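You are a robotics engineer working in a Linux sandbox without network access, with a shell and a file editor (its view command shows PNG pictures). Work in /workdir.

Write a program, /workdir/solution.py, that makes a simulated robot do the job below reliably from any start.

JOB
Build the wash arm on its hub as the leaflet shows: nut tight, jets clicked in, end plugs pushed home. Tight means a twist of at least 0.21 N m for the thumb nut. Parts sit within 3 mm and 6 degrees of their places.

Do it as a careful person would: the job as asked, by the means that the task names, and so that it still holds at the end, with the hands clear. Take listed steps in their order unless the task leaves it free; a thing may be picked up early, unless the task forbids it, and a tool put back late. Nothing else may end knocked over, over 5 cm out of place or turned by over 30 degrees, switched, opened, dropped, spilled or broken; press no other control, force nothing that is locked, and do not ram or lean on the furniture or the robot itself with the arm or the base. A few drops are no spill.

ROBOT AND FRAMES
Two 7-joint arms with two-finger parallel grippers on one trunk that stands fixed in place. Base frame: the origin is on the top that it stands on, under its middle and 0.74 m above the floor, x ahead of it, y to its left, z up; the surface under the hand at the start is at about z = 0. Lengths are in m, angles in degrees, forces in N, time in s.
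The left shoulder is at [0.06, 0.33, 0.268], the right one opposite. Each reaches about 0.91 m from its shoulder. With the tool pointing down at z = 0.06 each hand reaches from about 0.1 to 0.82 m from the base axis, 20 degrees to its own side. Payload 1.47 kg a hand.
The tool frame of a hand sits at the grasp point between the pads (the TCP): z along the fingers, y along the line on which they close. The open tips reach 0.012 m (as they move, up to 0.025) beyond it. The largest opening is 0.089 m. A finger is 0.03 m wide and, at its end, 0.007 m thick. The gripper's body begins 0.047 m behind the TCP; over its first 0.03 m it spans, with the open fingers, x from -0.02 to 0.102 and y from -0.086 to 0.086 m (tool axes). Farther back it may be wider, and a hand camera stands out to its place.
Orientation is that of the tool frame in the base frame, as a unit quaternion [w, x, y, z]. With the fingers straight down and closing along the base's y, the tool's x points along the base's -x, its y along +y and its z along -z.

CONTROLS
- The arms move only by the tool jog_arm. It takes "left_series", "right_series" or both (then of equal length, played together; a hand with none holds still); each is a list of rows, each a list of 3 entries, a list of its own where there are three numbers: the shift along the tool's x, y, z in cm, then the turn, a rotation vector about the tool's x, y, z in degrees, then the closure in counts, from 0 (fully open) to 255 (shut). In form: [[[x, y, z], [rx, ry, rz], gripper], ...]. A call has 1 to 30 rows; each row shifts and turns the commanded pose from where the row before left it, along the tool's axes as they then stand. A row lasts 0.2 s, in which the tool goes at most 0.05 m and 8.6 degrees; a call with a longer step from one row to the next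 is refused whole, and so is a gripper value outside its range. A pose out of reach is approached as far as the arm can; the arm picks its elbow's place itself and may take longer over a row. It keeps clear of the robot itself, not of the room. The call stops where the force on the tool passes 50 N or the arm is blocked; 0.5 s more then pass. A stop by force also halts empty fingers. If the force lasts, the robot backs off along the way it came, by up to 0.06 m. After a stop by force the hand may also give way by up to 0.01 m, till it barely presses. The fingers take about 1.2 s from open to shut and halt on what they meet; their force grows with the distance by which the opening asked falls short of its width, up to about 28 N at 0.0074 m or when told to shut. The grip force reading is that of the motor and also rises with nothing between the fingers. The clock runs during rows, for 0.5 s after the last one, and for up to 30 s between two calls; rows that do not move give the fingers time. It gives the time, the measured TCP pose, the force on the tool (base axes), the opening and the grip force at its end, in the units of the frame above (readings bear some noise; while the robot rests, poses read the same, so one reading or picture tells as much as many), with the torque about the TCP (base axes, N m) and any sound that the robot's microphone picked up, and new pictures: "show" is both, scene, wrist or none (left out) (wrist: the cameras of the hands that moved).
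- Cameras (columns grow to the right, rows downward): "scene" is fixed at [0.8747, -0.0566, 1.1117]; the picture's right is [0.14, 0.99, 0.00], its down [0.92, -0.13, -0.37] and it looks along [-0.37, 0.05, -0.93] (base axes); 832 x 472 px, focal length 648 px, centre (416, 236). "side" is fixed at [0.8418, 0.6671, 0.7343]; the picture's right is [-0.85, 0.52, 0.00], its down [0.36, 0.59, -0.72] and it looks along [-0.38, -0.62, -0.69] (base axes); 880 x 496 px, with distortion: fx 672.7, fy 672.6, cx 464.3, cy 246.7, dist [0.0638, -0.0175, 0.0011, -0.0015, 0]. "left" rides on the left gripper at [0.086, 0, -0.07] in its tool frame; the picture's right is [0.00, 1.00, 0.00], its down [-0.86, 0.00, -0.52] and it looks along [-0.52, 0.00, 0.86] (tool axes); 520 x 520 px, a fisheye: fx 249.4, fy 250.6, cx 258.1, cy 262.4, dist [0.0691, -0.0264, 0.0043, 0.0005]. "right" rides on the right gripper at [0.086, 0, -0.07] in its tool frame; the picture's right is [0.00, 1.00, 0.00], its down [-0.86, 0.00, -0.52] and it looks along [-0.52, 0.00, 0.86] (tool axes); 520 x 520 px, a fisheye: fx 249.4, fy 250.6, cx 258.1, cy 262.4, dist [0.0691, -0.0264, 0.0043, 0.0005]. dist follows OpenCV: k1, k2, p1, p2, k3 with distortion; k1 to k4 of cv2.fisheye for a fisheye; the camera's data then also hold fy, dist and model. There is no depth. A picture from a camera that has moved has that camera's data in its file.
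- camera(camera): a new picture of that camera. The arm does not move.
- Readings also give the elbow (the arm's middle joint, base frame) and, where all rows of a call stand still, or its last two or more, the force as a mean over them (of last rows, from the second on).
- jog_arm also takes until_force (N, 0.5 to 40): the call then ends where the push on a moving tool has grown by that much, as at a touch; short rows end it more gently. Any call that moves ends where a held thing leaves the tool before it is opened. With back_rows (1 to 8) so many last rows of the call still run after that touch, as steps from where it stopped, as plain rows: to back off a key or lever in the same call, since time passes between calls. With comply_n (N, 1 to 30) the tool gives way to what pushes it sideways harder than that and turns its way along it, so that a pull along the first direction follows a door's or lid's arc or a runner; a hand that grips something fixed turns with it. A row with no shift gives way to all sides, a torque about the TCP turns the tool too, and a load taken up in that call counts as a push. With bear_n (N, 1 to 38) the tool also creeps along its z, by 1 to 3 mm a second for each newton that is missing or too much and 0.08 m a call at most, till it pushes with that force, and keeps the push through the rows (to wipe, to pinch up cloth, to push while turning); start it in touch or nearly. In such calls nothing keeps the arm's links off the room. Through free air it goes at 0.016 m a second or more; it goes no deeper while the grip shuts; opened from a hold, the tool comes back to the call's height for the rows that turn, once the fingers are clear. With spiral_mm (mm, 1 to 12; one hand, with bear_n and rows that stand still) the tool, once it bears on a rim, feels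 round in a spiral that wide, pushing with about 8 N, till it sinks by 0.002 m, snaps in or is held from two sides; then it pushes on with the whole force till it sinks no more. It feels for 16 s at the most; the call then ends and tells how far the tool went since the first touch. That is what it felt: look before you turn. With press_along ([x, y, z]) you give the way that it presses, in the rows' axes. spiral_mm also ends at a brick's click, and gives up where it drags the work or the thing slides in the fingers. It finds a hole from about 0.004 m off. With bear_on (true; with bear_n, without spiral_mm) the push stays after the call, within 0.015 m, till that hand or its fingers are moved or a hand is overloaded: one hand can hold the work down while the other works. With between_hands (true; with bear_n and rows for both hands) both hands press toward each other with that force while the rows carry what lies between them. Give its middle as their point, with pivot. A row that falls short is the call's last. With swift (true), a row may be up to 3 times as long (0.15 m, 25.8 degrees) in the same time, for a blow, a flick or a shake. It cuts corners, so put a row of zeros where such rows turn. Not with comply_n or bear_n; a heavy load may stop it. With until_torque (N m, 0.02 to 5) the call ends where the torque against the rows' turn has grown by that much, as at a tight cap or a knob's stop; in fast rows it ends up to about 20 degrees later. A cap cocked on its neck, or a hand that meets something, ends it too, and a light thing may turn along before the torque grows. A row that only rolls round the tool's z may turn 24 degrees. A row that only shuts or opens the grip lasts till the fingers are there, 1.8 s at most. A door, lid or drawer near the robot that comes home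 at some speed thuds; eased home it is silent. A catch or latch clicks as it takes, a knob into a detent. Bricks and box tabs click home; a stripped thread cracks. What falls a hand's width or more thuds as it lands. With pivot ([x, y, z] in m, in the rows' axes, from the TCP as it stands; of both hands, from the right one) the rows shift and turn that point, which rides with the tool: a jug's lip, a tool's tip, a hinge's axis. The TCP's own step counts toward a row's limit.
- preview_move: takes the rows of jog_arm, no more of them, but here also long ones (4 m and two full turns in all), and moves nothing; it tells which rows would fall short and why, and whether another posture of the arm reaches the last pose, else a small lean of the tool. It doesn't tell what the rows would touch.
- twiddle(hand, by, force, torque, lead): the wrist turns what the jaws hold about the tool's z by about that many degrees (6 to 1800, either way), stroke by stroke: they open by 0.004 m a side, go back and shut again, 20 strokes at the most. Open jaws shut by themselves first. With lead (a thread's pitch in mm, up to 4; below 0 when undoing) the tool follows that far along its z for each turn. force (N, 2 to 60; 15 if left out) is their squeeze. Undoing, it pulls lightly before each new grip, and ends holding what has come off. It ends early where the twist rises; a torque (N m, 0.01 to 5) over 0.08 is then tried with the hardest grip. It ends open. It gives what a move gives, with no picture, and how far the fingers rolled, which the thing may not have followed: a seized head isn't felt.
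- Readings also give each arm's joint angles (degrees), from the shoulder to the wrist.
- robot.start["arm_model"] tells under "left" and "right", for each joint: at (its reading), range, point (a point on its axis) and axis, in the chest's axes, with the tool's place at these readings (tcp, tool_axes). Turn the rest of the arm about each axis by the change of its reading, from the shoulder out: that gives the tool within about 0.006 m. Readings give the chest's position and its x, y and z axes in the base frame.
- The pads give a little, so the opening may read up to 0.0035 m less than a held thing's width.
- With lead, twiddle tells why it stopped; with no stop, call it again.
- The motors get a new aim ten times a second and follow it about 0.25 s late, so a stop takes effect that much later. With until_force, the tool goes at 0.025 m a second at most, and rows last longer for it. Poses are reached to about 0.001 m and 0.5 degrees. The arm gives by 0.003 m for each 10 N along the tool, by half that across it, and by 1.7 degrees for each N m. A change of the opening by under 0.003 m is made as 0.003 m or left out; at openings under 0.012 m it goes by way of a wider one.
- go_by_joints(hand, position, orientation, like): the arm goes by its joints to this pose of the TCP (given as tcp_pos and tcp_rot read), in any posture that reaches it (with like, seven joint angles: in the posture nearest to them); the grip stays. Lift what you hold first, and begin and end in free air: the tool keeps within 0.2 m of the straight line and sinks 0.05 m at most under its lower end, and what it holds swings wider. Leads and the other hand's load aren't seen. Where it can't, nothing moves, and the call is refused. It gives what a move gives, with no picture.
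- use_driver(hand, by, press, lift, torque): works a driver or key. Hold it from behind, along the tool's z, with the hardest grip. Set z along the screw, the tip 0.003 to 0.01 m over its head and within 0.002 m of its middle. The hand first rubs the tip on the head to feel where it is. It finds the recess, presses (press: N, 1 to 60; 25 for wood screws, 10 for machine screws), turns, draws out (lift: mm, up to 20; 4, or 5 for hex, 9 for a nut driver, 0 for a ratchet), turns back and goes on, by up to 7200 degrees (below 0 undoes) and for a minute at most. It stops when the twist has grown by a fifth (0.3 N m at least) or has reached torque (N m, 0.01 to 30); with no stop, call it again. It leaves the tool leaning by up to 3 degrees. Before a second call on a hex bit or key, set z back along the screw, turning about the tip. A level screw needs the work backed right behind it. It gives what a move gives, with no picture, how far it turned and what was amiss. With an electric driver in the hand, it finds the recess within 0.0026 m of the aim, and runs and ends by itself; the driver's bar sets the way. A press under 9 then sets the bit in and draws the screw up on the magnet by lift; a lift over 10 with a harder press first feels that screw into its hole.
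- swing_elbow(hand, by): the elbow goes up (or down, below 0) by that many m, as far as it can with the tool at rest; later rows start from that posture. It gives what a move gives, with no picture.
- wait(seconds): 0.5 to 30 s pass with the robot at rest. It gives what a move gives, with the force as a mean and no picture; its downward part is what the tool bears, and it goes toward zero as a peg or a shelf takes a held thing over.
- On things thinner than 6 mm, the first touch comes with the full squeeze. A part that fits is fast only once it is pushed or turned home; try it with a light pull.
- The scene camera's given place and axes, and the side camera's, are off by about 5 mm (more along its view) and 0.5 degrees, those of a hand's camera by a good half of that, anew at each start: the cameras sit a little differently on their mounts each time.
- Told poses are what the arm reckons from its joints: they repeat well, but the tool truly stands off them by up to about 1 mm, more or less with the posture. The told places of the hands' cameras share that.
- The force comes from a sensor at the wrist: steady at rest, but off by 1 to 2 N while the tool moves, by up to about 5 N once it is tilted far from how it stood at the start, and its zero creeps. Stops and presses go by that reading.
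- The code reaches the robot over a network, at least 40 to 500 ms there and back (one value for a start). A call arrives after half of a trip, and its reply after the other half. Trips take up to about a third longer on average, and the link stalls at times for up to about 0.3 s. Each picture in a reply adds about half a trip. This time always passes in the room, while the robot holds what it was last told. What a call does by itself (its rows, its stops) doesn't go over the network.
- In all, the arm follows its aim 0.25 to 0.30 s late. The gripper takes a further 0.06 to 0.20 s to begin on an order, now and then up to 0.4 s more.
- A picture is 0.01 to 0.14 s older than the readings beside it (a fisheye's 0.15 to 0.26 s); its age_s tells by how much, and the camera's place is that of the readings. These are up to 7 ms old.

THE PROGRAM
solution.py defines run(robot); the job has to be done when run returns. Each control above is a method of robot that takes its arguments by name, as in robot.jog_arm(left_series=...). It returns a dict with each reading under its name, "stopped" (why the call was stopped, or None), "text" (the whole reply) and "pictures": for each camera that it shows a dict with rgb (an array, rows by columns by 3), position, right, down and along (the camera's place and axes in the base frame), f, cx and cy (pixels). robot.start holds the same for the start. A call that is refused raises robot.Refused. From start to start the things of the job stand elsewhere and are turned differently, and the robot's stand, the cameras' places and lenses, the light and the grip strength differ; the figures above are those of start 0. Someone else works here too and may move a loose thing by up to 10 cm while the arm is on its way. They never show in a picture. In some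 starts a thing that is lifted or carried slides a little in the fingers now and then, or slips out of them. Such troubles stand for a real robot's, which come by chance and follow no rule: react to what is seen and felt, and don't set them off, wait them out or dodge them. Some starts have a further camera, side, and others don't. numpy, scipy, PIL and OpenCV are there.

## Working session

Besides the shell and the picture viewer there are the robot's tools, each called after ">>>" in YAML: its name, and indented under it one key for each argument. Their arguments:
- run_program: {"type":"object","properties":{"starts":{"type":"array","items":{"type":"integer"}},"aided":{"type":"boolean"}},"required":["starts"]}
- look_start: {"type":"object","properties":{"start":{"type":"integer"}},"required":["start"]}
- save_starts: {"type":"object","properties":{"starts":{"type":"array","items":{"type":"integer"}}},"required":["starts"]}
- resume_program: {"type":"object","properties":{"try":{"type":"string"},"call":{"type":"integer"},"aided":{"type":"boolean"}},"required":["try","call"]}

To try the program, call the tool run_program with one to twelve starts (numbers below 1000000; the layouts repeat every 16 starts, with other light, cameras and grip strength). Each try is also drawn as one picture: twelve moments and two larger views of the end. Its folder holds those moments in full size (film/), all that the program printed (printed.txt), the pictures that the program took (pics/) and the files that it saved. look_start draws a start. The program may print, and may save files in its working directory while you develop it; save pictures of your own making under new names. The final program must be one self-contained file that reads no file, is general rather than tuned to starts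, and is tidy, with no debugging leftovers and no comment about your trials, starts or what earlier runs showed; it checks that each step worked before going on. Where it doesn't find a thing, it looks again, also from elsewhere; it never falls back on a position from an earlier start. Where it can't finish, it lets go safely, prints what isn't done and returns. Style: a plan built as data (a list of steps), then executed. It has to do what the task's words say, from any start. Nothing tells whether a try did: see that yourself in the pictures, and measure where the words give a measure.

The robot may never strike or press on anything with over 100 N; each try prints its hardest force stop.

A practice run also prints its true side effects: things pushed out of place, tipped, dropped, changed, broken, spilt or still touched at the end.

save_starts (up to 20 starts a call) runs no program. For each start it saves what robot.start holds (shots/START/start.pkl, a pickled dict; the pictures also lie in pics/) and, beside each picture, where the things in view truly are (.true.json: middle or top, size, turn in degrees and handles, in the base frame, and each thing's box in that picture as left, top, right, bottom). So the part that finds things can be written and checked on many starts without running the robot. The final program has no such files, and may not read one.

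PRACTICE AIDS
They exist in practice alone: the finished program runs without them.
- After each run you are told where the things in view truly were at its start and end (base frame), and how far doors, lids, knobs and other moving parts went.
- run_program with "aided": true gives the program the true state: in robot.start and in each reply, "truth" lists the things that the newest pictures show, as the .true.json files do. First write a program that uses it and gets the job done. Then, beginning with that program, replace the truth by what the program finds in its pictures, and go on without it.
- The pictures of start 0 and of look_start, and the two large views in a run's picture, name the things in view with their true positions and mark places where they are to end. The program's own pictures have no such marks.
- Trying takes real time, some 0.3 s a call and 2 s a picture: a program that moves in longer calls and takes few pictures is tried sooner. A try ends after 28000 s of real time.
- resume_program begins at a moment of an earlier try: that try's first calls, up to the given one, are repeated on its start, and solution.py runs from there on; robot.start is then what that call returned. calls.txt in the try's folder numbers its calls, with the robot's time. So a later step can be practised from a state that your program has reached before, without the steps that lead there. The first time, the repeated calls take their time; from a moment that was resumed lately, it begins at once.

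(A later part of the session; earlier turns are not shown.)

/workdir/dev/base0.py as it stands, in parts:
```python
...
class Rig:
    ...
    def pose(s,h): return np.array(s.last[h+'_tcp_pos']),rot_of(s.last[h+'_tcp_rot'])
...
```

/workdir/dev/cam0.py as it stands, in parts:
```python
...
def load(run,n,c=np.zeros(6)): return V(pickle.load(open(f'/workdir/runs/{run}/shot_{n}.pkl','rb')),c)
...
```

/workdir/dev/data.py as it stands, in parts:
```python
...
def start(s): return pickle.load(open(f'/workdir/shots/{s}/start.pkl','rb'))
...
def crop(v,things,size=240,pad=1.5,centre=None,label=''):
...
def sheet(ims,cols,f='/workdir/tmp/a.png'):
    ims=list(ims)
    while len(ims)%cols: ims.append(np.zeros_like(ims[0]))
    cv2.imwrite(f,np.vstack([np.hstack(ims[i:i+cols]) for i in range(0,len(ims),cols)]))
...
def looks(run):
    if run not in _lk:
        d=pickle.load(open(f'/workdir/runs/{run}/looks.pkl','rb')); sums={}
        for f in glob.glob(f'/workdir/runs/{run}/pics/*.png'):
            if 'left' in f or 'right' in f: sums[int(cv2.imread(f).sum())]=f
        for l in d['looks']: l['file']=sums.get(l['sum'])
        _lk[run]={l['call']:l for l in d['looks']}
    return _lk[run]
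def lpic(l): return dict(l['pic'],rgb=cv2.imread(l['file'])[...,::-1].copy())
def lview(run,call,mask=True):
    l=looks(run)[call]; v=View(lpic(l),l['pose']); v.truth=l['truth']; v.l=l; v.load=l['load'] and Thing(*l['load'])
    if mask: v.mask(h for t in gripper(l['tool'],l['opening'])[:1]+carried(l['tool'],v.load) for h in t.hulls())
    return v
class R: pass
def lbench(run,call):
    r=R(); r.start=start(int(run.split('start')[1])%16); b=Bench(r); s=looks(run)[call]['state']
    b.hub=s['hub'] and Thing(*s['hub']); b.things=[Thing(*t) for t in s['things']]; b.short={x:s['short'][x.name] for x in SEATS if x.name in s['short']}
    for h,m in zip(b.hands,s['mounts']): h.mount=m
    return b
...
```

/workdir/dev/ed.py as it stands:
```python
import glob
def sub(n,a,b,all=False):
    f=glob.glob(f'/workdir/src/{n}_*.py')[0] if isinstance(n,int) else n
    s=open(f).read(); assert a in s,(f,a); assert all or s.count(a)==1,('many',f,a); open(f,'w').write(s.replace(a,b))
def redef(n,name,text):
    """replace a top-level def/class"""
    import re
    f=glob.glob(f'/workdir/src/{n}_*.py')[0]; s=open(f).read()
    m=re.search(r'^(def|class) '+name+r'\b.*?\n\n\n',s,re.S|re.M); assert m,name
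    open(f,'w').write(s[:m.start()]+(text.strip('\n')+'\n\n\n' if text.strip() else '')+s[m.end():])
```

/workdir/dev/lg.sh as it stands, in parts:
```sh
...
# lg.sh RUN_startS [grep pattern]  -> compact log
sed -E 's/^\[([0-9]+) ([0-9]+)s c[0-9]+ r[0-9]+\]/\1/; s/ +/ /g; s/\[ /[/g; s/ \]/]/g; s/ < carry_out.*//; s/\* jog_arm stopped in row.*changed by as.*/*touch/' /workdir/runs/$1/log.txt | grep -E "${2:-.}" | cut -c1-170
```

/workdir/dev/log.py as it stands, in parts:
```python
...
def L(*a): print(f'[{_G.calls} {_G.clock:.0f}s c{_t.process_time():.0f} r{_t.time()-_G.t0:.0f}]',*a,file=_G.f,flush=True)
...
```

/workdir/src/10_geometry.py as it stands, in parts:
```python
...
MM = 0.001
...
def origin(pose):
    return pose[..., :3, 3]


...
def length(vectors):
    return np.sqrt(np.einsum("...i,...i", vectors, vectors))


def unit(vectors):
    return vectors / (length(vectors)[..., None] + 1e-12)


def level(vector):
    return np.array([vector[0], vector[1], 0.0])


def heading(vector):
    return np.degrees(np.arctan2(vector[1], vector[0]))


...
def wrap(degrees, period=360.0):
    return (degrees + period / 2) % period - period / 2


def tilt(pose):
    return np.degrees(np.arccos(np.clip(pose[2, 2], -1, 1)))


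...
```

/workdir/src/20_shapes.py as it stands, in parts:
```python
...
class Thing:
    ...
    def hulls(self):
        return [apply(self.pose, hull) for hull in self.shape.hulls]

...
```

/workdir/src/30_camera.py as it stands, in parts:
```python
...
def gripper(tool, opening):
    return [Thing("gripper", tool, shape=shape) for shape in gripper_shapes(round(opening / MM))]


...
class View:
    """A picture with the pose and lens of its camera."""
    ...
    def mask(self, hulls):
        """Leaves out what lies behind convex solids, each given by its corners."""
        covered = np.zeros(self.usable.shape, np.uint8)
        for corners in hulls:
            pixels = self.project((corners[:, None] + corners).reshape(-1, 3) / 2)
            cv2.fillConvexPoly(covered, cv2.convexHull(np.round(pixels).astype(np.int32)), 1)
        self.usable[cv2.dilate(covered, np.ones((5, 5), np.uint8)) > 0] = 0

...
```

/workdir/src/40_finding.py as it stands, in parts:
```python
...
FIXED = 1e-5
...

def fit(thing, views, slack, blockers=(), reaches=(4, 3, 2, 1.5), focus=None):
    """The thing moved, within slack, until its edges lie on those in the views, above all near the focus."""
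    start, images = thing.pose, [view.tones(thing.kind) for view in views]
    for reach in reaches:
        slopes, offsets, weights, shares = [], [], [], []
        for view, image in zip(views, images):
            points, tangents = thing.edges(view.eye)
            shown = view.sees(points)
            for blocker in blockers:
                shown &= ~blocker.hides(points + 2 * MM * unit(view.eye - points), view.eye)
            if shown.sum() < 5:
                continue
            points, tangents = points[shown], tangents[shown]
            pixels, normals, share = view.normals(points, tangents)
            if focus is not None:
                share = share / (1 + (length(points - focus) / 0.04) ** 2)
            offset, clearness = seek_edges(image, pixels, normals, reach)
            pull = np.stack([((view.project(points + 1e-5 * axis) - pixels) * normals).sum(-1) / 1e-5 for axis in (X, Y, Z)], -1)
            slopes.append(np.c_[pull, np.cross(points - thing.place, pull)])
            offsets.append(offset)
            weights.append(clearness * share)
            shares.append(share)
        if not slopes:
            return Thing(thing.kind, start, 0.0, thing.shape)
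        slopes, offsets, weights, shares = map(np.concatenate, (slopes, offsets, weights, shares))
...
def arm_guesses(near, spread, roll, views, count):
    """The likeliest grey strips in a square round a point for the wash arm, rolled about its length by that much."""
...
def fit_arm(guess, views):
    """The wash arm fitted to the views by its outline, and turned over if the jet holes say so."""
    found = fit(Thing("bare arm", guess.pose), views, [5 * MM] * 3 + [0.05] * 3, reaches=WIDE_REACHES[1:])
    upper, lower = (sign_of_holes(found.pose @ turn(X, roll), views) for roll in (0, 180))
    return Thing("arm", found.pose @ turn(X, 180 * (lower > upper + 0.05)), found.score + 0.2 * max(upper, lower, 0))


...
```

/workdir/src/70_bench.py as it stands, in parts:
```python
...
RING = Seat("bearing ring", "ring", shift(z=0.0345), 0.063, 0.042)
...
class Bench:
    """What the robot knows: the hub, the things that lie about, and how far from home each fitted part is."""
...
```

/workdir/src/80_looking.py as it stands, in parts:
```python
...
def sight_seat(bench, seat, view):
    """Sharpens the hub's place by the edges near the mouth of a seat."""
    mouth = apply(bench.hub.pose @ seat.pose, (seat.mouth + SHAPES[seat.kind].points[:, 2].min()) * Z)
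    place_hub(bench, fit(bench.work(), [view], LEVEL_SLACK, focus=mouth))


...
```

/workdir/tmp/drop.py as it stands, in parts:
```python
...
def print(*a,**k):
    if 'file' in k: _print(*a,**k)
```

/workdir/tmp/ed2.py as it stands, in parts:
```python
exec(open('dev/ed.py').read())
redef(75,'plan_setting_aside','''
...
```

```bash
cd /workdir && for s in 83 87; do echo == $s; grep -E "DROP|SETBACK|  > |part arm|took" runs/039_start$s/log.txt | sed -E 's/ c[0-9]+ r[0-9]+//; s/array//; s/ < carry_out.*//; s/from hub \[[^]]*\]//' | grep -v -e "dropped" -e let_go | cut -c1-150 | tail -n +8 | head -48; done
```

```text
== 83
[158 521s] SETBACK no hand can get there < start_on < approach < take < fetch < fit_part
[162 531s]    part arm [ 416.9 -633.8   29.1] t177 h79.1 s0.35 ERR[ -0.1   7.2 -36.9] (t15 y79.0)
[165 543s]    part arm [ 447.9 -555.9   20.5] t78 h75.1 s0.48 ERR[ 30.9  85.1 -45.5] (t15 y79.0)
[165 543s] SETBACK no hand can get there < start_on < approach < take < fetch < fit_part
[168 551s]   > find_work
[200 666s]    part arm [ 667.3 -316.5   18.3] t100 h-90.5 s0.48 ERR[250.3 324.5 -47.7] (t15 y79.0)
[200 666s] SETBACK no hand can get there < start_on < approach < take < fetch < fit_part
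[204 676s] SETBACK the arm is not where it was < sight_part < fetch < fit_part
[204 676s]   > seek
[272 919s]    part arm [ 400.9 -640.5   28. ] t169 h81.2 s0.39 ERR[-16.1   0.5 -38. ] (t15 y79.0)
[272 919s] SETBACK no hand can get there < start_on < approach < take < fetch < fit_part
[291 988s]   > find_work
[322 1114s]    part arm [ 667.7 -307.4   16.1] t100 h-90.6 s0.48 ERR[250.7 333.6 -49.9] (t15 y79.0)
[322 1114s] SETBACK no hand can get there < start_on < approach < take < fetch < fit_part
[326 1124s] SETBACK the arm is not where it was < sight_part < fetch < fit_part
[326 1124s]   > seek
[428 1462s]    part arm [ 184.8 -650.2   23.3] t97 h75.6 s0.42 ERR[-232.2   -9.2  -42.7] (t15 y79.0)
[428 1462s]   > regrip
[428 1462s] SETBACK no hand can get there < start_on < approach < take < regrip < fetch < fit_part
[431 1470s]   > find_work
[462 1582s]    part arm [ 666.9 -305.2   18.4] t100 h-90.6 s0.52 ERR[249.9 335.8 -47.6] (t15 y79.0)
[462 1582s] SETBACK no hand can get there < start_on < approach < take < fetch < fit_part
[466 1592s]    part arm [ 677.  -158.    10.6] t88 h-91.5 s0.33 ERR[260.  483.  -55.4] (t15 y79.0)
[466 1592s]   > regrip
[469 1603s]    part arm [ 668.4 -194.1   20.6] t96 h-90.1 s0.52 ERR[251.4 446.9 -45.4] (t15 y79.0)
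[471 1608s]    part arm [ 665.8 -260.3   16.1] t106 h-91.6 s0.52 ERR[248.8 380.7 -49.9] (t15 y79.0)
[473 1613s]    part arm [ 666.1 -338.9   21.2] t102 h-90.4 s0.49 ERR[249.1 302.1 -44.8] (t15 y79.0)
[475 1618s]    part arm [ 663.8 -314.8   35.9] t102 h-90.1 s0.54 ERR[246.8 326.2 -30.1] (t15 y79.0)
[475 1618s] SETBACK things do not stay where they were seen < approach < take < regrip < fetch < fit_part
[479 1629s]    part arm [ 470.9 -319.1    7.5] t174 h0.4 s0.33 ERR[ 53.9 321.9 -58.5] (t15 y79.0)
[479 1629s]   > regrip
[479 1629s] SETBACK no hand can get there < start_on < approach < take < regrip < fetch < fit_part
[482 1639s]   > find_work
[513 1754s]    part arm [ 666.4 -299.1   24.5] t100 h-90.5 s0.50 ERR[249.4 341.9 -41.5] (t15 y79.0)
[513 1754s] SETBACK no hand can get there < start_on < approach < take < fetch < fit_part
[517 1764s]    part arm [ 677.7 -139.5   17.9] t85 h-91.7 s0.35 ERR[260.7 501.5 -48.1] (t15 y79.0)
[517 1764s]   > regrip
[520 1774s]    part arm [ 669.4 -182.7   19.5] t93 h-90.2 s0.51 ERR[252.4 458.3 -46.5] (t15 y79.0)
[522 1779s]    part arm [ 666.1 -182.3   20.3] t103 h-90.8 s0.53 ERR[249.1 458.7 -45.7] (t15 y79.0)
[523 1784s] SETBACK the arm is not where it was < sight_part < <lambda> < approach < take < regrip < fetch < fit_part
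[524 1789s]   > seek
[635 2165s]    part arm [ 184.4 -651.2   22.5] t97 h75.6 s0.42 ERR[-232.6  -10.2  -43.5] (t15 y79.0)
[635 2165s]   > regrip
[635 2165s] SETBACK no hand can get there < start_on < approach < take < regrip < fetch < fit_part
[653 2232s]   > find_work
[684 2363s]    part arm [ 667.6 -102.1   19.3] t100 h-90.1 s0.52 ERR[250.6 538.9 -46.7] (t15 y79.0)
[684 2363s] SETBACK no hand can get there < start_on < approach < take < fetch < fit_part
[688 2373s]    part arm [677.9  75.7  14.2] t88 h-90.8 s0.39 ERR[260.9 716.7 -51.8] (t15 y79.0)
== 87
[61 197s]    part arm [ 402.8 -282.2   20.7] t9 h-64.2 s0.76 ERR[-3.2  0.8 -5.3] (t0 y116.0)
[61 197s] SETBACK no hand can get there < start_on < approach < take < fetch < fit_part
[64 203s]   > find_work
[86 296s]    part arm [ 402.7 -282.7   20.9] t9 h-64.1 s0.78 ERR[-3.3  0.3 -5.1] (t0 y116.0)
[86 296s] SETBACK no hand can get there < start_on < approach < take < fetch < fit_part
[90 306s]    part arm [ 406.9 -282.2   27.1] t2 h-63.7 s0.80 ERR[0.9 0.8 1.1] (t0 y116.0)
[93 319s]    part arm [ 402.8 -282.1   20.7] t8 h-64.2 s0.72 ERR[-3.2  0.9 -5.3] (t0 y116.0)
[93 319s] SETBACK no hand can get there < start_on < approach < take < fetch < fit_part
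[97 329s]    part arm [ 407.  -282.2   27.2] t2 h-63.7 s0.80 ERR[1.  0.8 1.2] (t0 y116.0)
[100 342s]    part arm [ 403.  -282.4   20.6] t8 h-64.2 s0.76 ERR[-3.   0.6 -5.4] (t0 y116.0)
[100 342s] SETBACK no hand can get there < start_on < approach < take < fetch < fit_part
[118 413s]   > find_work
[138 498s]    part arm [ 402.5 -282.6   20.5] t10 h-64.2 s0.73 ERR[-3.5  0.4 -5.5] (t0 y116.0)
[138 498s] SETBACK no hand can get there < start_on < approach < take < fetch < fit_part
[142 508s]    part arm [ 406.9 -282.1   27.5] t2 h-63.6 s0.80 ERR[0.9 0.9 1.5] (t0 y116.0)
[145 521s]    part arm [ 403.3 -282.4   21.1] t9 h-64.1 s0.78 ERR[-2.7  0.6 -4.9] (t0 y116.0)
[145 521s] SETBACK no hand can get there < start_on < approach < take < fetch < fit_part
[149 531s]    part arm [ 406.9 -282.2   27.1] t2 h-63.6 s0.81 ERR[0.9 0.8 1.1] (t0 y116.0)
[152 544s]    part arm [ 403.1 -282.5   20.2] t8 h-64.2 s0.75 ERR[-2.9  0.5 -5.8] (t0 y116.0)
[152 544s] SETBACK no hand can get there < start_on < approach < take < fetch < fit_part
[155 550s]   > find_work
[176 641s]    part arm [ 402.7 -282.6   20.8] t10 h-64.1 s0.77 ERR[-3.3  0.4 -5.2] (t0 y116.0)
[176 641s] SETBACK no hand can get there < start_on < approach < take < fetch < fit_part
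[180 652s]    part arm [ 406.8 -282.2   27.2] t1 h-63.6 s0.75 ERR[0.8 0.8 1.2] (t0 y116.0)
[183 665s]    part arm [ 402.3 -282.6   19.4] t9 h-64.2 s0.76 ERR[-3.7  0.4 -6.6] (t0 y116.0)
[183 665s] SETBACK no hand can get there < start_on < approach < take < fetch < fit_part
[187 675s]    part arm [ 406.9 -282.2   27.2] t1 h-63.6 s0.81 ERR[0.9 0.8 1.2] (t0 y116.0)
[190 688s]    part arm [ 402.8 -282.5   20.7] t9 h-64.1 s0.76 ERR[-3.2  0.5 -5.3] (t0 y116.0)
[190 688s] SETBACK no hand can get there < start_on < approach < take < fetch < fit_part
[193 694s]   > find_work
[214 785s]    part arm [ 402.7 -282.6   20.2] t9 h-64.2 s0.74 ERR[-3.3  0.4 -5.8] (t0 y116.0)
[214 785s] SETBACK no hand can get there < start_on < approach < take < fetch < fit_part
[218 795s]    part arm [ 407.  -282.3   27.2] t2 h-63.7 s0.82 ERR[1.  0.7 1.2] (t0 y116.0)
[221 808s]    part arm [ 402.9 -282.4   20. ] t8 h-64.1 s0.76 ERR[-3.1  0.6 -6. ] (t0 y116.0)
[221 808s] SETBACK no hand can get there < start_on < approach < take < fetch < fit_part
[225 818s]    part arm [ 406.9 -281.9   26.9] t2 h-63.6 s0.82 ERR[0.9 1.1 0.9] (t0 y116.0)
[228 831s]    part arm [ 402.9 -282.4   19.8] t7 h-64.2 s0.75 ERR[-3.1  0.6 -6.2] (t0 y116.0)
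[228 831s] SETBACK no hand can get there < start_on < approach < take < fetch < fit_part
[246 901s]   > find_work
[266 982s]    part arm [ 402.2 -282.7   18.7] t10 h-64.3 s0.72 ERR[-3.8  0.3 -7.3] (t0 y116.0)
[266 982s] SETBACK no hand can get there < start_on < approach < take < fetch < fit_part
[270 992s]    part arm [ 407.1 -282.2   27. ] t2 h-63.7 s0.82 ERR[1.1 0.8 1. ] (t0 y116.0)
[273 1004s]    part arm [ 402.8 -282.3   19.9] t8 h-64.2 s0.77 ERR[-3.2  0.7 -6.1] (t0 y116.0)
[273 1004s] SETBACK no hand can get there < start_on < approach < take < fetch < fit_part
[277 1014s]    part arm [ 407.  -282.    27.6] t2 h-63.7 s0.79 ERR[1.  1.  1.6] (t0 y116.0)
[280 1026s]    part arm [ 403.1 -282.2   20.5] t8 h-64.2 s0.76 ERR[-2.9  0.8 -5.5] (t0 y116.0)
[280 1026s] SETBACK no hand can get there < start_on < approach < take < fetch < fit_part
[283 1032s]   > find_work
```

```bash
cd /workdir; grep -n -A12 "^def find_arm_again" snap/036/80_looking.py; sed -n '/^def attitudes/,/^def arm_guesses/p' src/40_finding.py; grep -n "SLACK =\|REACHES =\|^FIXED" src/*.py; grep -E "DROP" runs/039_start8[37]/log.txt | cut -c1-200; grep -E "DROP|SETBACK|  > |part arm|took" runs/039_start87/log.txt | tail -12 | cut -c1-170
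```

```text
247:def find_arm_again(arm, views):
248-    guesses = [arm, search("arm", arm.place, 0.11, views)]
249-    found = best(fit(guess, views, [5 * MM, 5 * MM, MM] + [0.05] * 3, reaches=WIDE_REACHES) for guess in guesses)
250-    return found if found.score > LEAST_FIT else None
251-
252-
253-def sight_part(bench, part, views):
254-    """Updates where a loose part lies, and the boards beside it."""
255-    bench.last_seen[part.kind] = part.place
256-    hide_work(bench, views)
257-    for board in bench.known("board") + [thing for thing in bench.known("tray", "rest") if thing.distance(part.place) < 0.05]:
258-        refit(board, views)
259-    found = find_arm_again(part, views) if part.kind == "arm" else find_again(bench, part, views)
def attitudes(kind):
    """The ways in which a thing of this kind may be turned where it lies."""
    def round_about(first, step, period=360):
        return [turn(Z, yaw) @ first for yaw in np.arange(0, period, step)]

    if kind == "plug":
        return ([pose for angle in (60, 90, 120) for pose in round_about(turn(Y, angle), 15)]
                + round_about(turn(X, 90), 15) + round_about(turn(Y, 180), 15, 180))
    if kind in SMALL_PARTS:
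        tilts = {"ring": (15, 35, 60, 85), "spacer": (15, 35, 60, 85), "nut": (18, 42, 65, 90, 120, 150)}.get(kind, (65, 90))
        upright = [np.eye(4)] if kind in ("ring", "spacer") else [np.eye(4), turn(Y, 180)]
        return upright + [pose for angle in tilts for pose in round_about(turn(Y, angle), 20 if 40 < angle < 140 else 36)]
    if kind == "leaflet":
        return round_about(turn(Z, -45) @ turn(Y, 60), 3, 90)
    return [np.eye(4)] if kind == "hub" else round_about(turn(Z, -90), 3, 180)


def charts_of(thing, spread, views):
    """Charts for those of the views that show the square round a thing from above."""
    kind, near, radius = thing.kind, thing.place, thing.shape.radius
    views = [view for view in views if view.sees(near + grid(spread, spread)).any() and unit(view.eye - near)[2] > 0.4]
    pixel = min((length(view.eye - near) / view.focal[0] for view in views), default=0)
    cell = max(0.7 * MM if kind in SMALL_PARTS else radius / 60, 0.9 * pixel)
    return [Chart(view, kind, near, spread + 1.3 * radius + 0.01, cell) for view in views]


def rated(guess, charts, slack, blockers=()):
    """The guess fitted to the charts' views, with a score for its edges and its colour."""
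    found = fit(guess, [chart.view for chart in charts], slack, blockers)
    found.score += sum(chart.match(found, np.zeros((1, 3)))[0] / len(charts) for chart in charts)
    return found


def search(kind, near, spread, views, supports=(), shape=None):
    """The best match for a thing of this kind within a square round a point."""
    sought = Thing(kind, flat(near), shape=shape)
    charts = charts_of(sought, spread, views)
    if not charts:
        return sought
    offsets = grid(spread, 1.5 * charts[0].cell)
    guesses = []
    for attitude in attitudes(kind):
        guess = sought.at(frame(attitude, near))
        shifts = settled(guess, offsets, supports)
        scores = np.mean([chart.match(guess, shifts) for chart in charts], axis=0)
        guesses.append(Thing(kind, moved(guess.pose, shifts[scores.argmax()]), scores.max(), shape))
    guesses.sort(key=lambda guess: -guess.score)
    if kind not in SMALL_PARTS:
        return rated(guesses[0], charts, LEVEL_SLACK)
    fits = [rated(guess, charts, FREE_SLACK, supports) for guess in guesses[:5]]
    fits += [rated(guess, charts, RESTING_SLACK, supports) for guess in list(filter(lies_square, guesses))[:3]]
    for found in fits:
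        afloat = abs(settled(found, np.zeros((1, 3)), supports)[0, 2])
        found.score -= 0.15 * ramp(afloat, 1.5 * MM, 5 * MM) + 0.1 * (not lies_square(found) or tilt(found.pose) > 170)
        found.score += FAINT_COLLAR * (kind == "nut" and tilt(found.pose) > 170)
    return best(fits)


def lies_square(thing):
    return abs(wrap(tilt(thing.pose), 90)) < 0.1


def best(things):
    return max(things, key=lambda thing: thing.score)


def spots(kind, centre, half_size, views, count, taken):
    """The likeliest places for a small part in a square of the table, where no other thing is."""
    offsets = grid(half_size, 4 * MM)
    side = round(len(offsets) ** 0.5)
    heat, seen = 0, 0.7
    for view in views:
        chart = Chart(view, kind, centre, half_size + 0.03, 2 * MM)
        below = Thing(kind, flat(level(view.eye) + centre * Z))
        scores = chart.match(below, offsets + centre - below.place).reshape(side, side)
        weight = view.sees(centre + offsets) * unit(view.eye - centre - offsets)[:, 2] ** 2
        heat, seen = heat + weight * cv2.dilate(scores, np.ones((3, 3))).ravel(), seen + weight
    heat = heat / seen
    for thing in taken:
        heat[thing.distance(centre + offsets + 6 * MM * Z) < 8 * MM] = -np.inf
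    places = []
    for _ in range(count):
        places.append(centre + offsets[heat.argmax()])
        heat[length(centre + offsets - places[-1]) < 1.2 * SHAPES[kind].radius] = -np.inf
    return places


def find_parts(counts, centre, half_size, views, known, margin=0.0):
    """The small parts in a square of the table, beside what is known: as many as counted, if they show."""
    supports = [thing for thing in known if thing.kind in TOPS]
    parts = []
    for kind in filter(counts.get, SMALL_PARTS):
        taken = [thing for thing in known + parts if thing.kind not in ("board", "rest")]
        candidates = []
        for spot in spots(kind, level(centre) + 16 * MM * Z, half_size, views, counts[kind] + (2 if kind in VIVID else 8), taken):
            steepest = sorted((view for view in views if view.sees(spot)), key=lambda view: -unit(view.eye - spot)[2])
            candidates.append(search(kind, spot, 0.012, steepest[:3], supports))
            if len(distinct([found for found in candidates if is_sure(found, 0.25)], taken)) == counts[kind]:
                break
        parts += distinct([found for found in candidates if is_sure(found, margin)], taken)[:counts[kind]]
    return parts


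def distinct(candidates, taken):
    """The candidates, the best first, without those that overlap a better one or a thing already taken."""
    kept = []
    for found in sorted(candidates, key=lambda found: -found.score):
        if clearance([found], taken + kept) > -3 * MM and all(length(found.place - other.place) > 8 * MM for other in taken + kept):
            kept.append(found)
    return kept


def arm_guesses(near, spread, roll, views, count):
src/40_finding.py:5:FIXED = 1e-5
src/40_finding.py:6:LEVEL_SLACK = [5 * MM, 5 * MM, FIXED, FIXED, FIXED, 0.05]
src/40_finding.py:7:RESTING_SLACK = [3 * MM, 3 * MM, 0.2 * MM, FIXED, FIXED, 0.2]
src/40_finding.py:8:FREE_SLACK = [3 * MM, 3 * MM, 0.6 * MM, 0.2, 0.2, 0.2]
src/40_finding.py:9:SHIFT_SLACK = [3 * MM, 3 * MM, 0.2 * MM, FIXED, FIXED, FIXED]
src/40_finding.py:10:WIDE_REACHES = (12, 8, 5, 3, 2, 1.5)
runs/039_start83/log.txt:[66 186s c80 r320] DROP u0.37 f0.73 from hub [ -31.3 -106.1  156. ] (array([ -25.3, -139.7,   66. ]), 15, 79.0, [0.005, 0.127])
runs/039_start87/log.txt:[367 1323s c653 r1992] DROP u0.25 f0.50 from hub [ -16.4 -184.3  148.9] (array([ -22.7, -224.8,   18. ]), 2, 113.0, [-0.005, 0.04])
runs/039_start87/log.txt:[425 1528s c760 r2273] DROP u0.70 f0.75 from hub [  0.3   4.6 139.3] (array([-15.5, 138.4,  16. ]), 0, -179.0, [0.0, 0.033])
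[457 1660s c829 r2448]    part arm [441.6 214.8  11.4] t10 h0.9 s0.70 ERR[-3.4  3.8 -4.6] (t0 y-179.0)
[457 1660s c829 r2448] SETBACK no hand can get there < start_on < approach < take < fetch < fit_part < carry_out < attempt
[457 1660s c829 r2448]   > let_go
[461 1670s c835 r2461]    part arm [443.6 212.3  18.7] t4 h0.7 s0.79 ERR[-1.4  1.3  2.7] (t0 y-179.0)
[461 1670s c835 r2461]   > regrip
[464 1684s c841 r2476]    part arm [442.4 215.4  11.4] t11 h1.0 s0.72 ERR[-2.6  4.4 -4.6] (t0 y-179.0)
[464 1684s c841 r2476] SETBACK no hand can get there < start_on < approach < take < regrip < fetch < fit_part < carry_out
[464 1684s c841 r2476]   > let_go
[468 1694s c846 r2489]    part arm [444.  212.2  20.4] t3 h0.6 s0.81 ERR[-1.   1.2  4.4] (t0 y-179.0)
[471 1712s c856 r2511]    part arm [442.7 215.2  10.6] t11 h0.5 s0.73 ERR[-2.3  4.2 -5.4] (t0 y-179.0)
[471 1712s c856 r2511] SETBACK no hand can get there < start_on < approach < take < fetch < fit_part < carry_out < attempt
[471 1712s c856 r2511]   > let_go
```

```bash
cd /workdir && export OMP_NUM_THREADS=1 OPENBLAS_NUM_THREADS=1 && cat > dev/armdata.py <<'EOF'
exec(open('/workdir/dev/data.py').read())
import re
def build():
    """pairs of consecutive empty-handed views after the ring is on, with the arm's truth -> tmp/armsets/*.pkl (jpeg-free)"""
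    os.makedirs('/workdir/tmp/armsets',exist_ok=True)
    for d in sorted(glob.glob('/workdir/runs/039_*')):
        run=d.split('/')[-1]; L=looks(run); ks=sorted(L); out=[]; seen=set()
        log=open(d+'/log.txt').read().split('\n')
        first=min(int(l[1:].split()[0]) for l in log if 'STEP fit the wash arm' in l)
        sighted={int(l[1:].split()[0]) for l in log if 'part arm' in l}
        for a,b in zip(ks,ks[1:]):
            A,B=L[a],L[b]
            if a>first and b-a<=2 and not A['load'] and not B['load'] and A['side']==B['side'] and A['file'] and B['file'] and 'wash arm' not in B['state']['short']:
                t=[t for t in B['truth']+A['truth'] if t['name']=='wash arm']; t=t and t[0]
                key=(tuple(np.round(B['tool'][:3,3]/.02)),t and tuple(np.round(np.array(t['centre'])/.01)))
                if key in seen: continue
                seen.add(key)
                out.append(dict(run=run,calls=(a,b),truth=t,sighted=b in sighted,looks=[dict(l,pic=lpic(l),truth=None) for l in (A,B)]))
        for i in range(0,len(out),15): pickle.dump(out[i:i+15],open(f'/workdir/tmp/armsets/{run}_{i:03d}.pkl','wb'))
        print(run,len(out))
def cases():
    for f in sorted(glob.glob('/workdir/tmp/armsets/*.pkl')): yield from pickle.load(open(f,'rb'))
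def cviews(c):
    V=[]
    for l in c['looks']:
        v=View(l['pic'],l['pose']); v.mask(gripper(l['tool'],l['opening'])[0].hulls()); V.append(v)
    return V
def cbench(c):
    r=R(); r.start=start(0); b=Bench(r); st=c['looks'][0]['state']; b.hub=Thing(*st['hub']); b.things=[Thing(*t) for t in st['things']]; b.short[RING]=0; return b
if __name__=='__main__': build()
EOF
python3 dev/armdata.py; du -sh tmp/armsets; python3 - <<'EOF'
__name__='x'
exec(open('/workdir/dev/armdata.py').read())
ims=[]
for run,call in (('039_start87',93),('039_start87',464),('039_start83',162),('039_start83',469)):
    v=lview(run,call); b=lbench(run,call)
    a=[l for k,l in sorted(looks(run).items()) if k>call][0]['state']['things']; a=[Thing(*t) for t in a if t[0]=='arm']
    ims.append(crop(v,[Thing('bare arm',a[0].pose)],size=560,pad=.9,label=f'{run} {call}'))
sheet(ims,2)
EOF
```

```text
039_start1204 20
039_start1205 50
039_start1210 34
039_start80 19
039_start83 134
039_start87 29
445M	tmp/armsets
```

View /workdir/tmp/a.png

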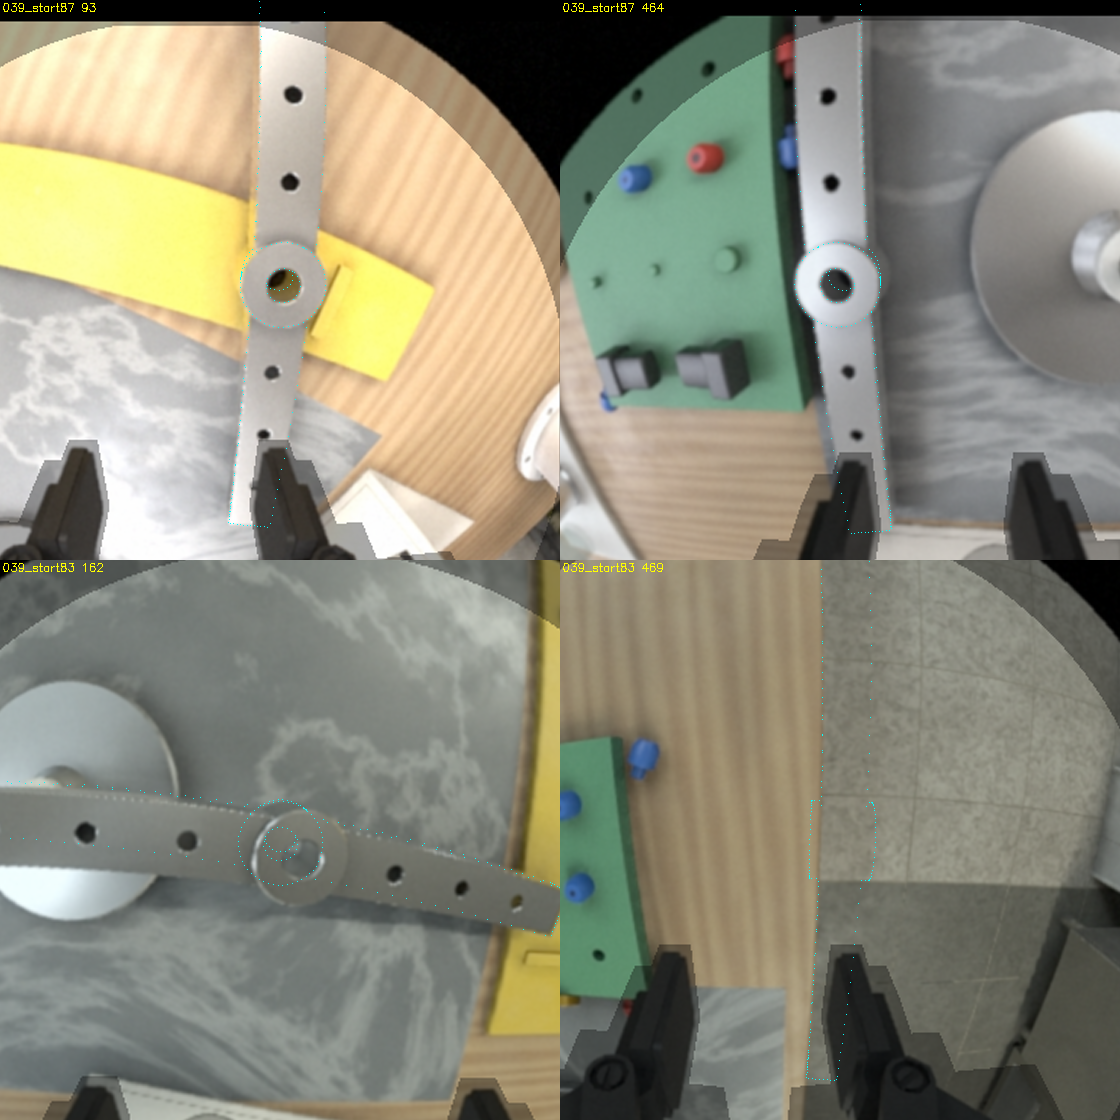

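```bash
cd /workdir && export OMP_NUM_THREADS=1 OPENBLAS_NUM_THREADS=1 && python3 - <<'EOF'
exec(open('dev/ed.py').read())
sub(40,'reaches=(4, 3, 2, 1.5), focus=None):\n    """The thing moved, within slack, until its edges lie on those in the views, above all near the focus."""','reaches=(4, 3, 2, 1.5), weigh=lambda points: 1):\n    """The thing moved, within slack, until its edges lie on those in the views; weigh tells which edges count most."""')
sub(40,'''            if focus is not None:
                share = share / (1 + (length(points - focus) / 0.04) ** 2)
''','''            share = share * weigh(points)
''')
sub(80,'LEVEL_SLACK, focus=mouth))','LEVEL_SLACK, weigh=lambda points: 1 / (1 + (length(points - mouth) / 0.04) ** 2)))')
EOF
grep -n "focus" src/*.py; cat > tmp/a6.py <<'EOF'
__name__='x'
exec(open('/workdir/dev/armdata.py').read())
def sides(f,V):
    across=unit(np.cross(Z,f.pose[:3,0])); out=[]
    for w in [lambda P:((P-f.place)@across>0)+.01,lambda P:((P-f.place)@across<0)+.01,lambda P:(length(P-f.place)<.028)+.001]:
        out.append(fit(Thing('bare arm',f.pose),V,[FIXED]*6,reaches=(1.5,),weigh=w).score)
    return out
R_=[]
for i,c in enumerate(cases()):
    if i%2!=int(sys.argv[1]) or (c['run'].endswith('83') and i%6>1): continue
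    V=cviews(c); b=cbench(c); near=c['looks'][1]['tool'][:3,3]+.03*unit(level(c['looks'][1]['tool'][:3,0]))
    G=[g for roll in (0,90) for g in arm_guesses(level(near)+.022*Z,.18,roll,V,14)]+[g for h in(.055,.08) for g in arm_guesses(b.hub.place+h*Z,.01,0,V,3)]
    F=sorted([fit_arm(g,V) for g in G],key=lambda f:-f.score)[:5]; F=[fit_arm(f,V) for f in F]
    R_.append(dict(i=i,run=c['run'],calls=c['calls'],truth=c['truth'],near=near,tool=c['looks'][1]['tool'],F=[(f.pose,f.score,sides(f,V)) for f in F]))
    pickle.dump(R_,open(f'tmp/a6_{sys.argv[1]}.pkl','wb'))
EOF
(python3 tmp/a6.py 0 > tmp/d3.txt 2>&1 &) ; timeout 560 python3 tmp/a6.py 1 > tmp/d4.txt 2>&1; cat tmp/d3.txt tmp/d4.txt
```

```text
(no output)
```

```bash
cd /workdir && sleep 20; cat > tmp/a7.py <<'EOF'
exec(open('/workdir/dev/data.py').read())
np.set_printoptions(precision=2)
R_=sorted(pickle.load(open('tmp/a6_0.pkl','rb'))+pickle.load(open('tmp/a6_1.pkl','rb')),key=lambda r:r['i']); print(len(R_),R_[-1]['i'])
TR,FA=[],[]
for r in R_:
    t=r['truth']; got=False
    for pose,s,sd in sorted(r['F'],key=lambda x:-x[1]):
        ok=t and length(origin(pose)-t['centre'])<.012 and abs(wrap(heading(pose[:3,0])-t['yaw'],180))<5
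        near=t and length(level(origin(pose)-t['centre']))<.1 and abs(wrap(heading(pose[:3,0])-t['yaw'],180))<10
        row=(s,min(sd[:2]),sd[2],r['i'],tilt(pose),t and t['tilt'])
        if ok and not got: TR.append(row); got=True
        elif not near: FA.append(row)
    if t and not got and length(level(r['near']-t['centre']))<.15: print('miss',r['i'],r['run'],r['calls'],t['centre'],t['tilt'],f"{max([x[1] for x in r['F']]+[0]):.2f}")
for name,f in (('s',lambda r:r[0]),('side',lambda r:r[1]),('boss',lambda r:r[2]),('s+side',lambda r:(r[0]+r[1])/2),('all',lambda r:(r[0]+r[1]+r[2])/3)):
    print(name,'true',np.sort([f(r) for r in TR])[:12],'false',np.sort([f(r) for r in FA])[::-1][:10])
print(len(TR),len(FA)); print('attitude wrong',[(r[3],round(r[4]),r[5]) for r in TR if abs(r[4]-r[5])>25])
EOF
python3 tmp/a7.py
```

```text
196 285
miss 24 039_start1205 (91, 93) [0.367, -0.154, 0.021] 90 0.38
miss 30 039_start1205 (100, 102) [0.367, -0.154, 0.021] 90 0.35
miss 36 039_start1205 (139, 141) [0.51, -0.29, 0.021] 90 0.34
miss 49 039_start1205 (231, 233) [0.409, 0.009, 0.027] 123 0.49
miss 62 039_start1205 (296, 297) [0.409, 0.009, 0.027] 123 0.39
miss 102 039_start1210 (279, 281) [0.475, -0.364, 0.023] 6 0.30
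miss 111 039_start80 (102, 104) [0.574, -0.13, 0.019] 8 0.35
miss 127 039_start83 (73, 75) [0.417, -0.641, 0.066] 15 0.38
miss 132 039_start83 (81, 82) [0.417, -0.641, 0.066] 15 0.39
miss 156 039_start83 (149, 151) [0.417, -0.641, 0.066] 15 0.32
miss 157 039_start83 (151, 152) [0.417, -0.641, 0.066] 15 0.33
miss 162 039_start83 (174, 176) [0.417, -0.641, 0.066] 15 0.41
miss 163 039_start83 (176, 177) [0.417, -0.641, 0.066] 15 0.36
miss 186 039_start83 (268, 269) [0.417, -0.641, 0.066] 15 0.50
miss 229 039_start83 (592, 593) [0.417, -0.641, 0.066] 15 0.28
miss 253 039_start83 (900, 902) [0.417, -0.641, 0.066] 15 0.48
miss 285 039_start87 (453, 454) [0.445, 0.211, 0.016] 0 0.43
s true [0.34 0.36 0.38 0.39 0.4  0.41 0.42 0.43 0.43 0.44 0.44 0.45] false [0.73 0.72 0.71 0.63 0.62 0.62 0.61 0.61 0.54 0.53]
side true [0.18 0.21 0.22 0.24 0.27 0.29 0.29 0.31 0.31 0.34 0.34 0.35] false [0.7  0.67 0.64 0.61 0.51 0.47 0.43 0.43 0.42 0.41]
boss true [0.21 0.26 0.27 0.28 0.29 0.29 0.3  0.3  0.3  0.31 0.31 0.31] false [0.74 0.72 0.72 0.71 0.69 0.68 0.68 0.67 0.67 0.67]
s+side true [0.28 0.29 0.3  0.33 0.34 0.35 0.35 0.37 0.39 0.4  0.4  0.41] false [0.71 0.7  0.68 0.62 0.5  0.5  0.44 0.44 0.44 0.44]
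all true [0.26 0.29 0.29 0.33 0.36 0.36 0.37 0.37 0.37 0.37 0.38 0.38] false [0.71 0.71 0.67 0.62 0.53 0.51 0.5  0.5  0.5  0.5 ]
105 591
attitude wrong [(3, 26, 0), (53, 166, 123), (54, 166, 123), (55, 165, 123), (58, 166, 123), (59, 166, 123), (60, 177, 123), (61, 163, 123), (65, 166, 123), (80, 155, 180), (91, 169, 90), (96, 169, 90), (98, 167, 90), (126, 166, 15), (133, 166, 15)]
```

```bash
cd /workdir && cat > tmp/a8.py <<'EOF'
__name__='x'
exec(open('/workdir/dev/armdata.py').read())
R_={r['i']:r for r in pickle.load(open('tmp/a6_0.pkl','rb'))+pickle.load(open('tmp/a6_1.pkl','rb'))}
want=eval(sys.argv[1]); ims={}
for i,c in enumerate(cases()):
    if i in want:
        r=R_[i]; V=cviews(c); pose,s,sd=max(r['F'],key=lambda x:x[1]); t=c['truth']
        ims[i]=np.hstack([crop(v,[Thing('bare arm',pose)],size=300,pad=1.0,centre=np.array(t['centre']) if t else None,label=f'{i} s{s:.2f} t{tilt(pose):.0f} T{t and t["tilt"]}') for v in V])
sheet([ims[i] for i in want],2)
EOF
python3 - <<'EOF'
exec(open('/workdir/dev/data.py').read())
R_=sorted(pickle.load(open('tmp/a6_0.pkl','rb'))+pickle.load(open('tmp/a6_1.pkl','rb')),key=lambda r:r['i'])
lo=[];hi=[]
for r in R_:
    t=r['truth']
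    if not r['F']: continue
    pose,s,sd=max(r['F'],key=lambda x:x[1])
    near=t and length(level(origin(pose)-t['centre']))<.1 and abs(wrap(heading(pose[:3,0])-t['yaw'],180))<10
    if near and s<.52 and not r['run'].endswith('83'): lo.append((r['i'],round(s,2),round(length(level(r['near']-t['centre']))/MM)))
    if not near and s>.47: hi.append((r['i'],round(s,2),round(min(sd[:2]),2),bool(t),(origin(pose)/MM).round().astype(int).tolist()))
print([tuple(map(float,x)) for x in lo]); print(*[(x[0],float(x[1]),float(x[2]),*x[3:]) for x in hi],sep='\n')
EOF
python3 tmp/a8.py '[24,36,49,102,111,285,91,53]'
```

```text
[(7.0, 0.5, 104.0), (15.0, 0.48, 4.0), (16.0, 0.45, 50.0), (23.0, 0.42, 109.0), (25.0, 0.45, 189.0), (26.0, 0.48, 52.0), (27.0, 0.44, 84.0), (33.0, 0.27, 164.0), (43.0, 0.46, 170.0), (49.0, 0.49, 50.0), (50.0, 0.49, 69.0), (52.0, 0.48, 45.0), (53.0, 0.49, 75.0), (54.0, 0.46, 5.0), (55.0, 0.46, 5.0), (59.0, 0.45, 6.0), (60.0, 0.36, 98.0), (61.0, 0.43, 42.0), (66.0, 0.5, 5.0), (67.0, 0.49, 33.0), (80.0, 0.4, 204.0), (91.0, 0.46, 164.0), (96.0, 0.5, 187.0), (98.0, 0.43, 158.0), (102.0, 0.3, 63.0), (111.0, 0.35, 62.0), (272.0, 0.51, 223.0), (283.0, 0.44, 118.0), (284.0, 0.47, 167.0)]
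(101, 0.73, 0.67, True, [655, -103, 18])
(186, 0.5, 0.31, True, [450, -513, 82])
(210, 0.5, 0.35, True, [187, -652, 24])
(263, 0.52, 0.18, True, [253, 53, 26])
(271, 0.52, 0.18, True, [251, 55, 23])
```

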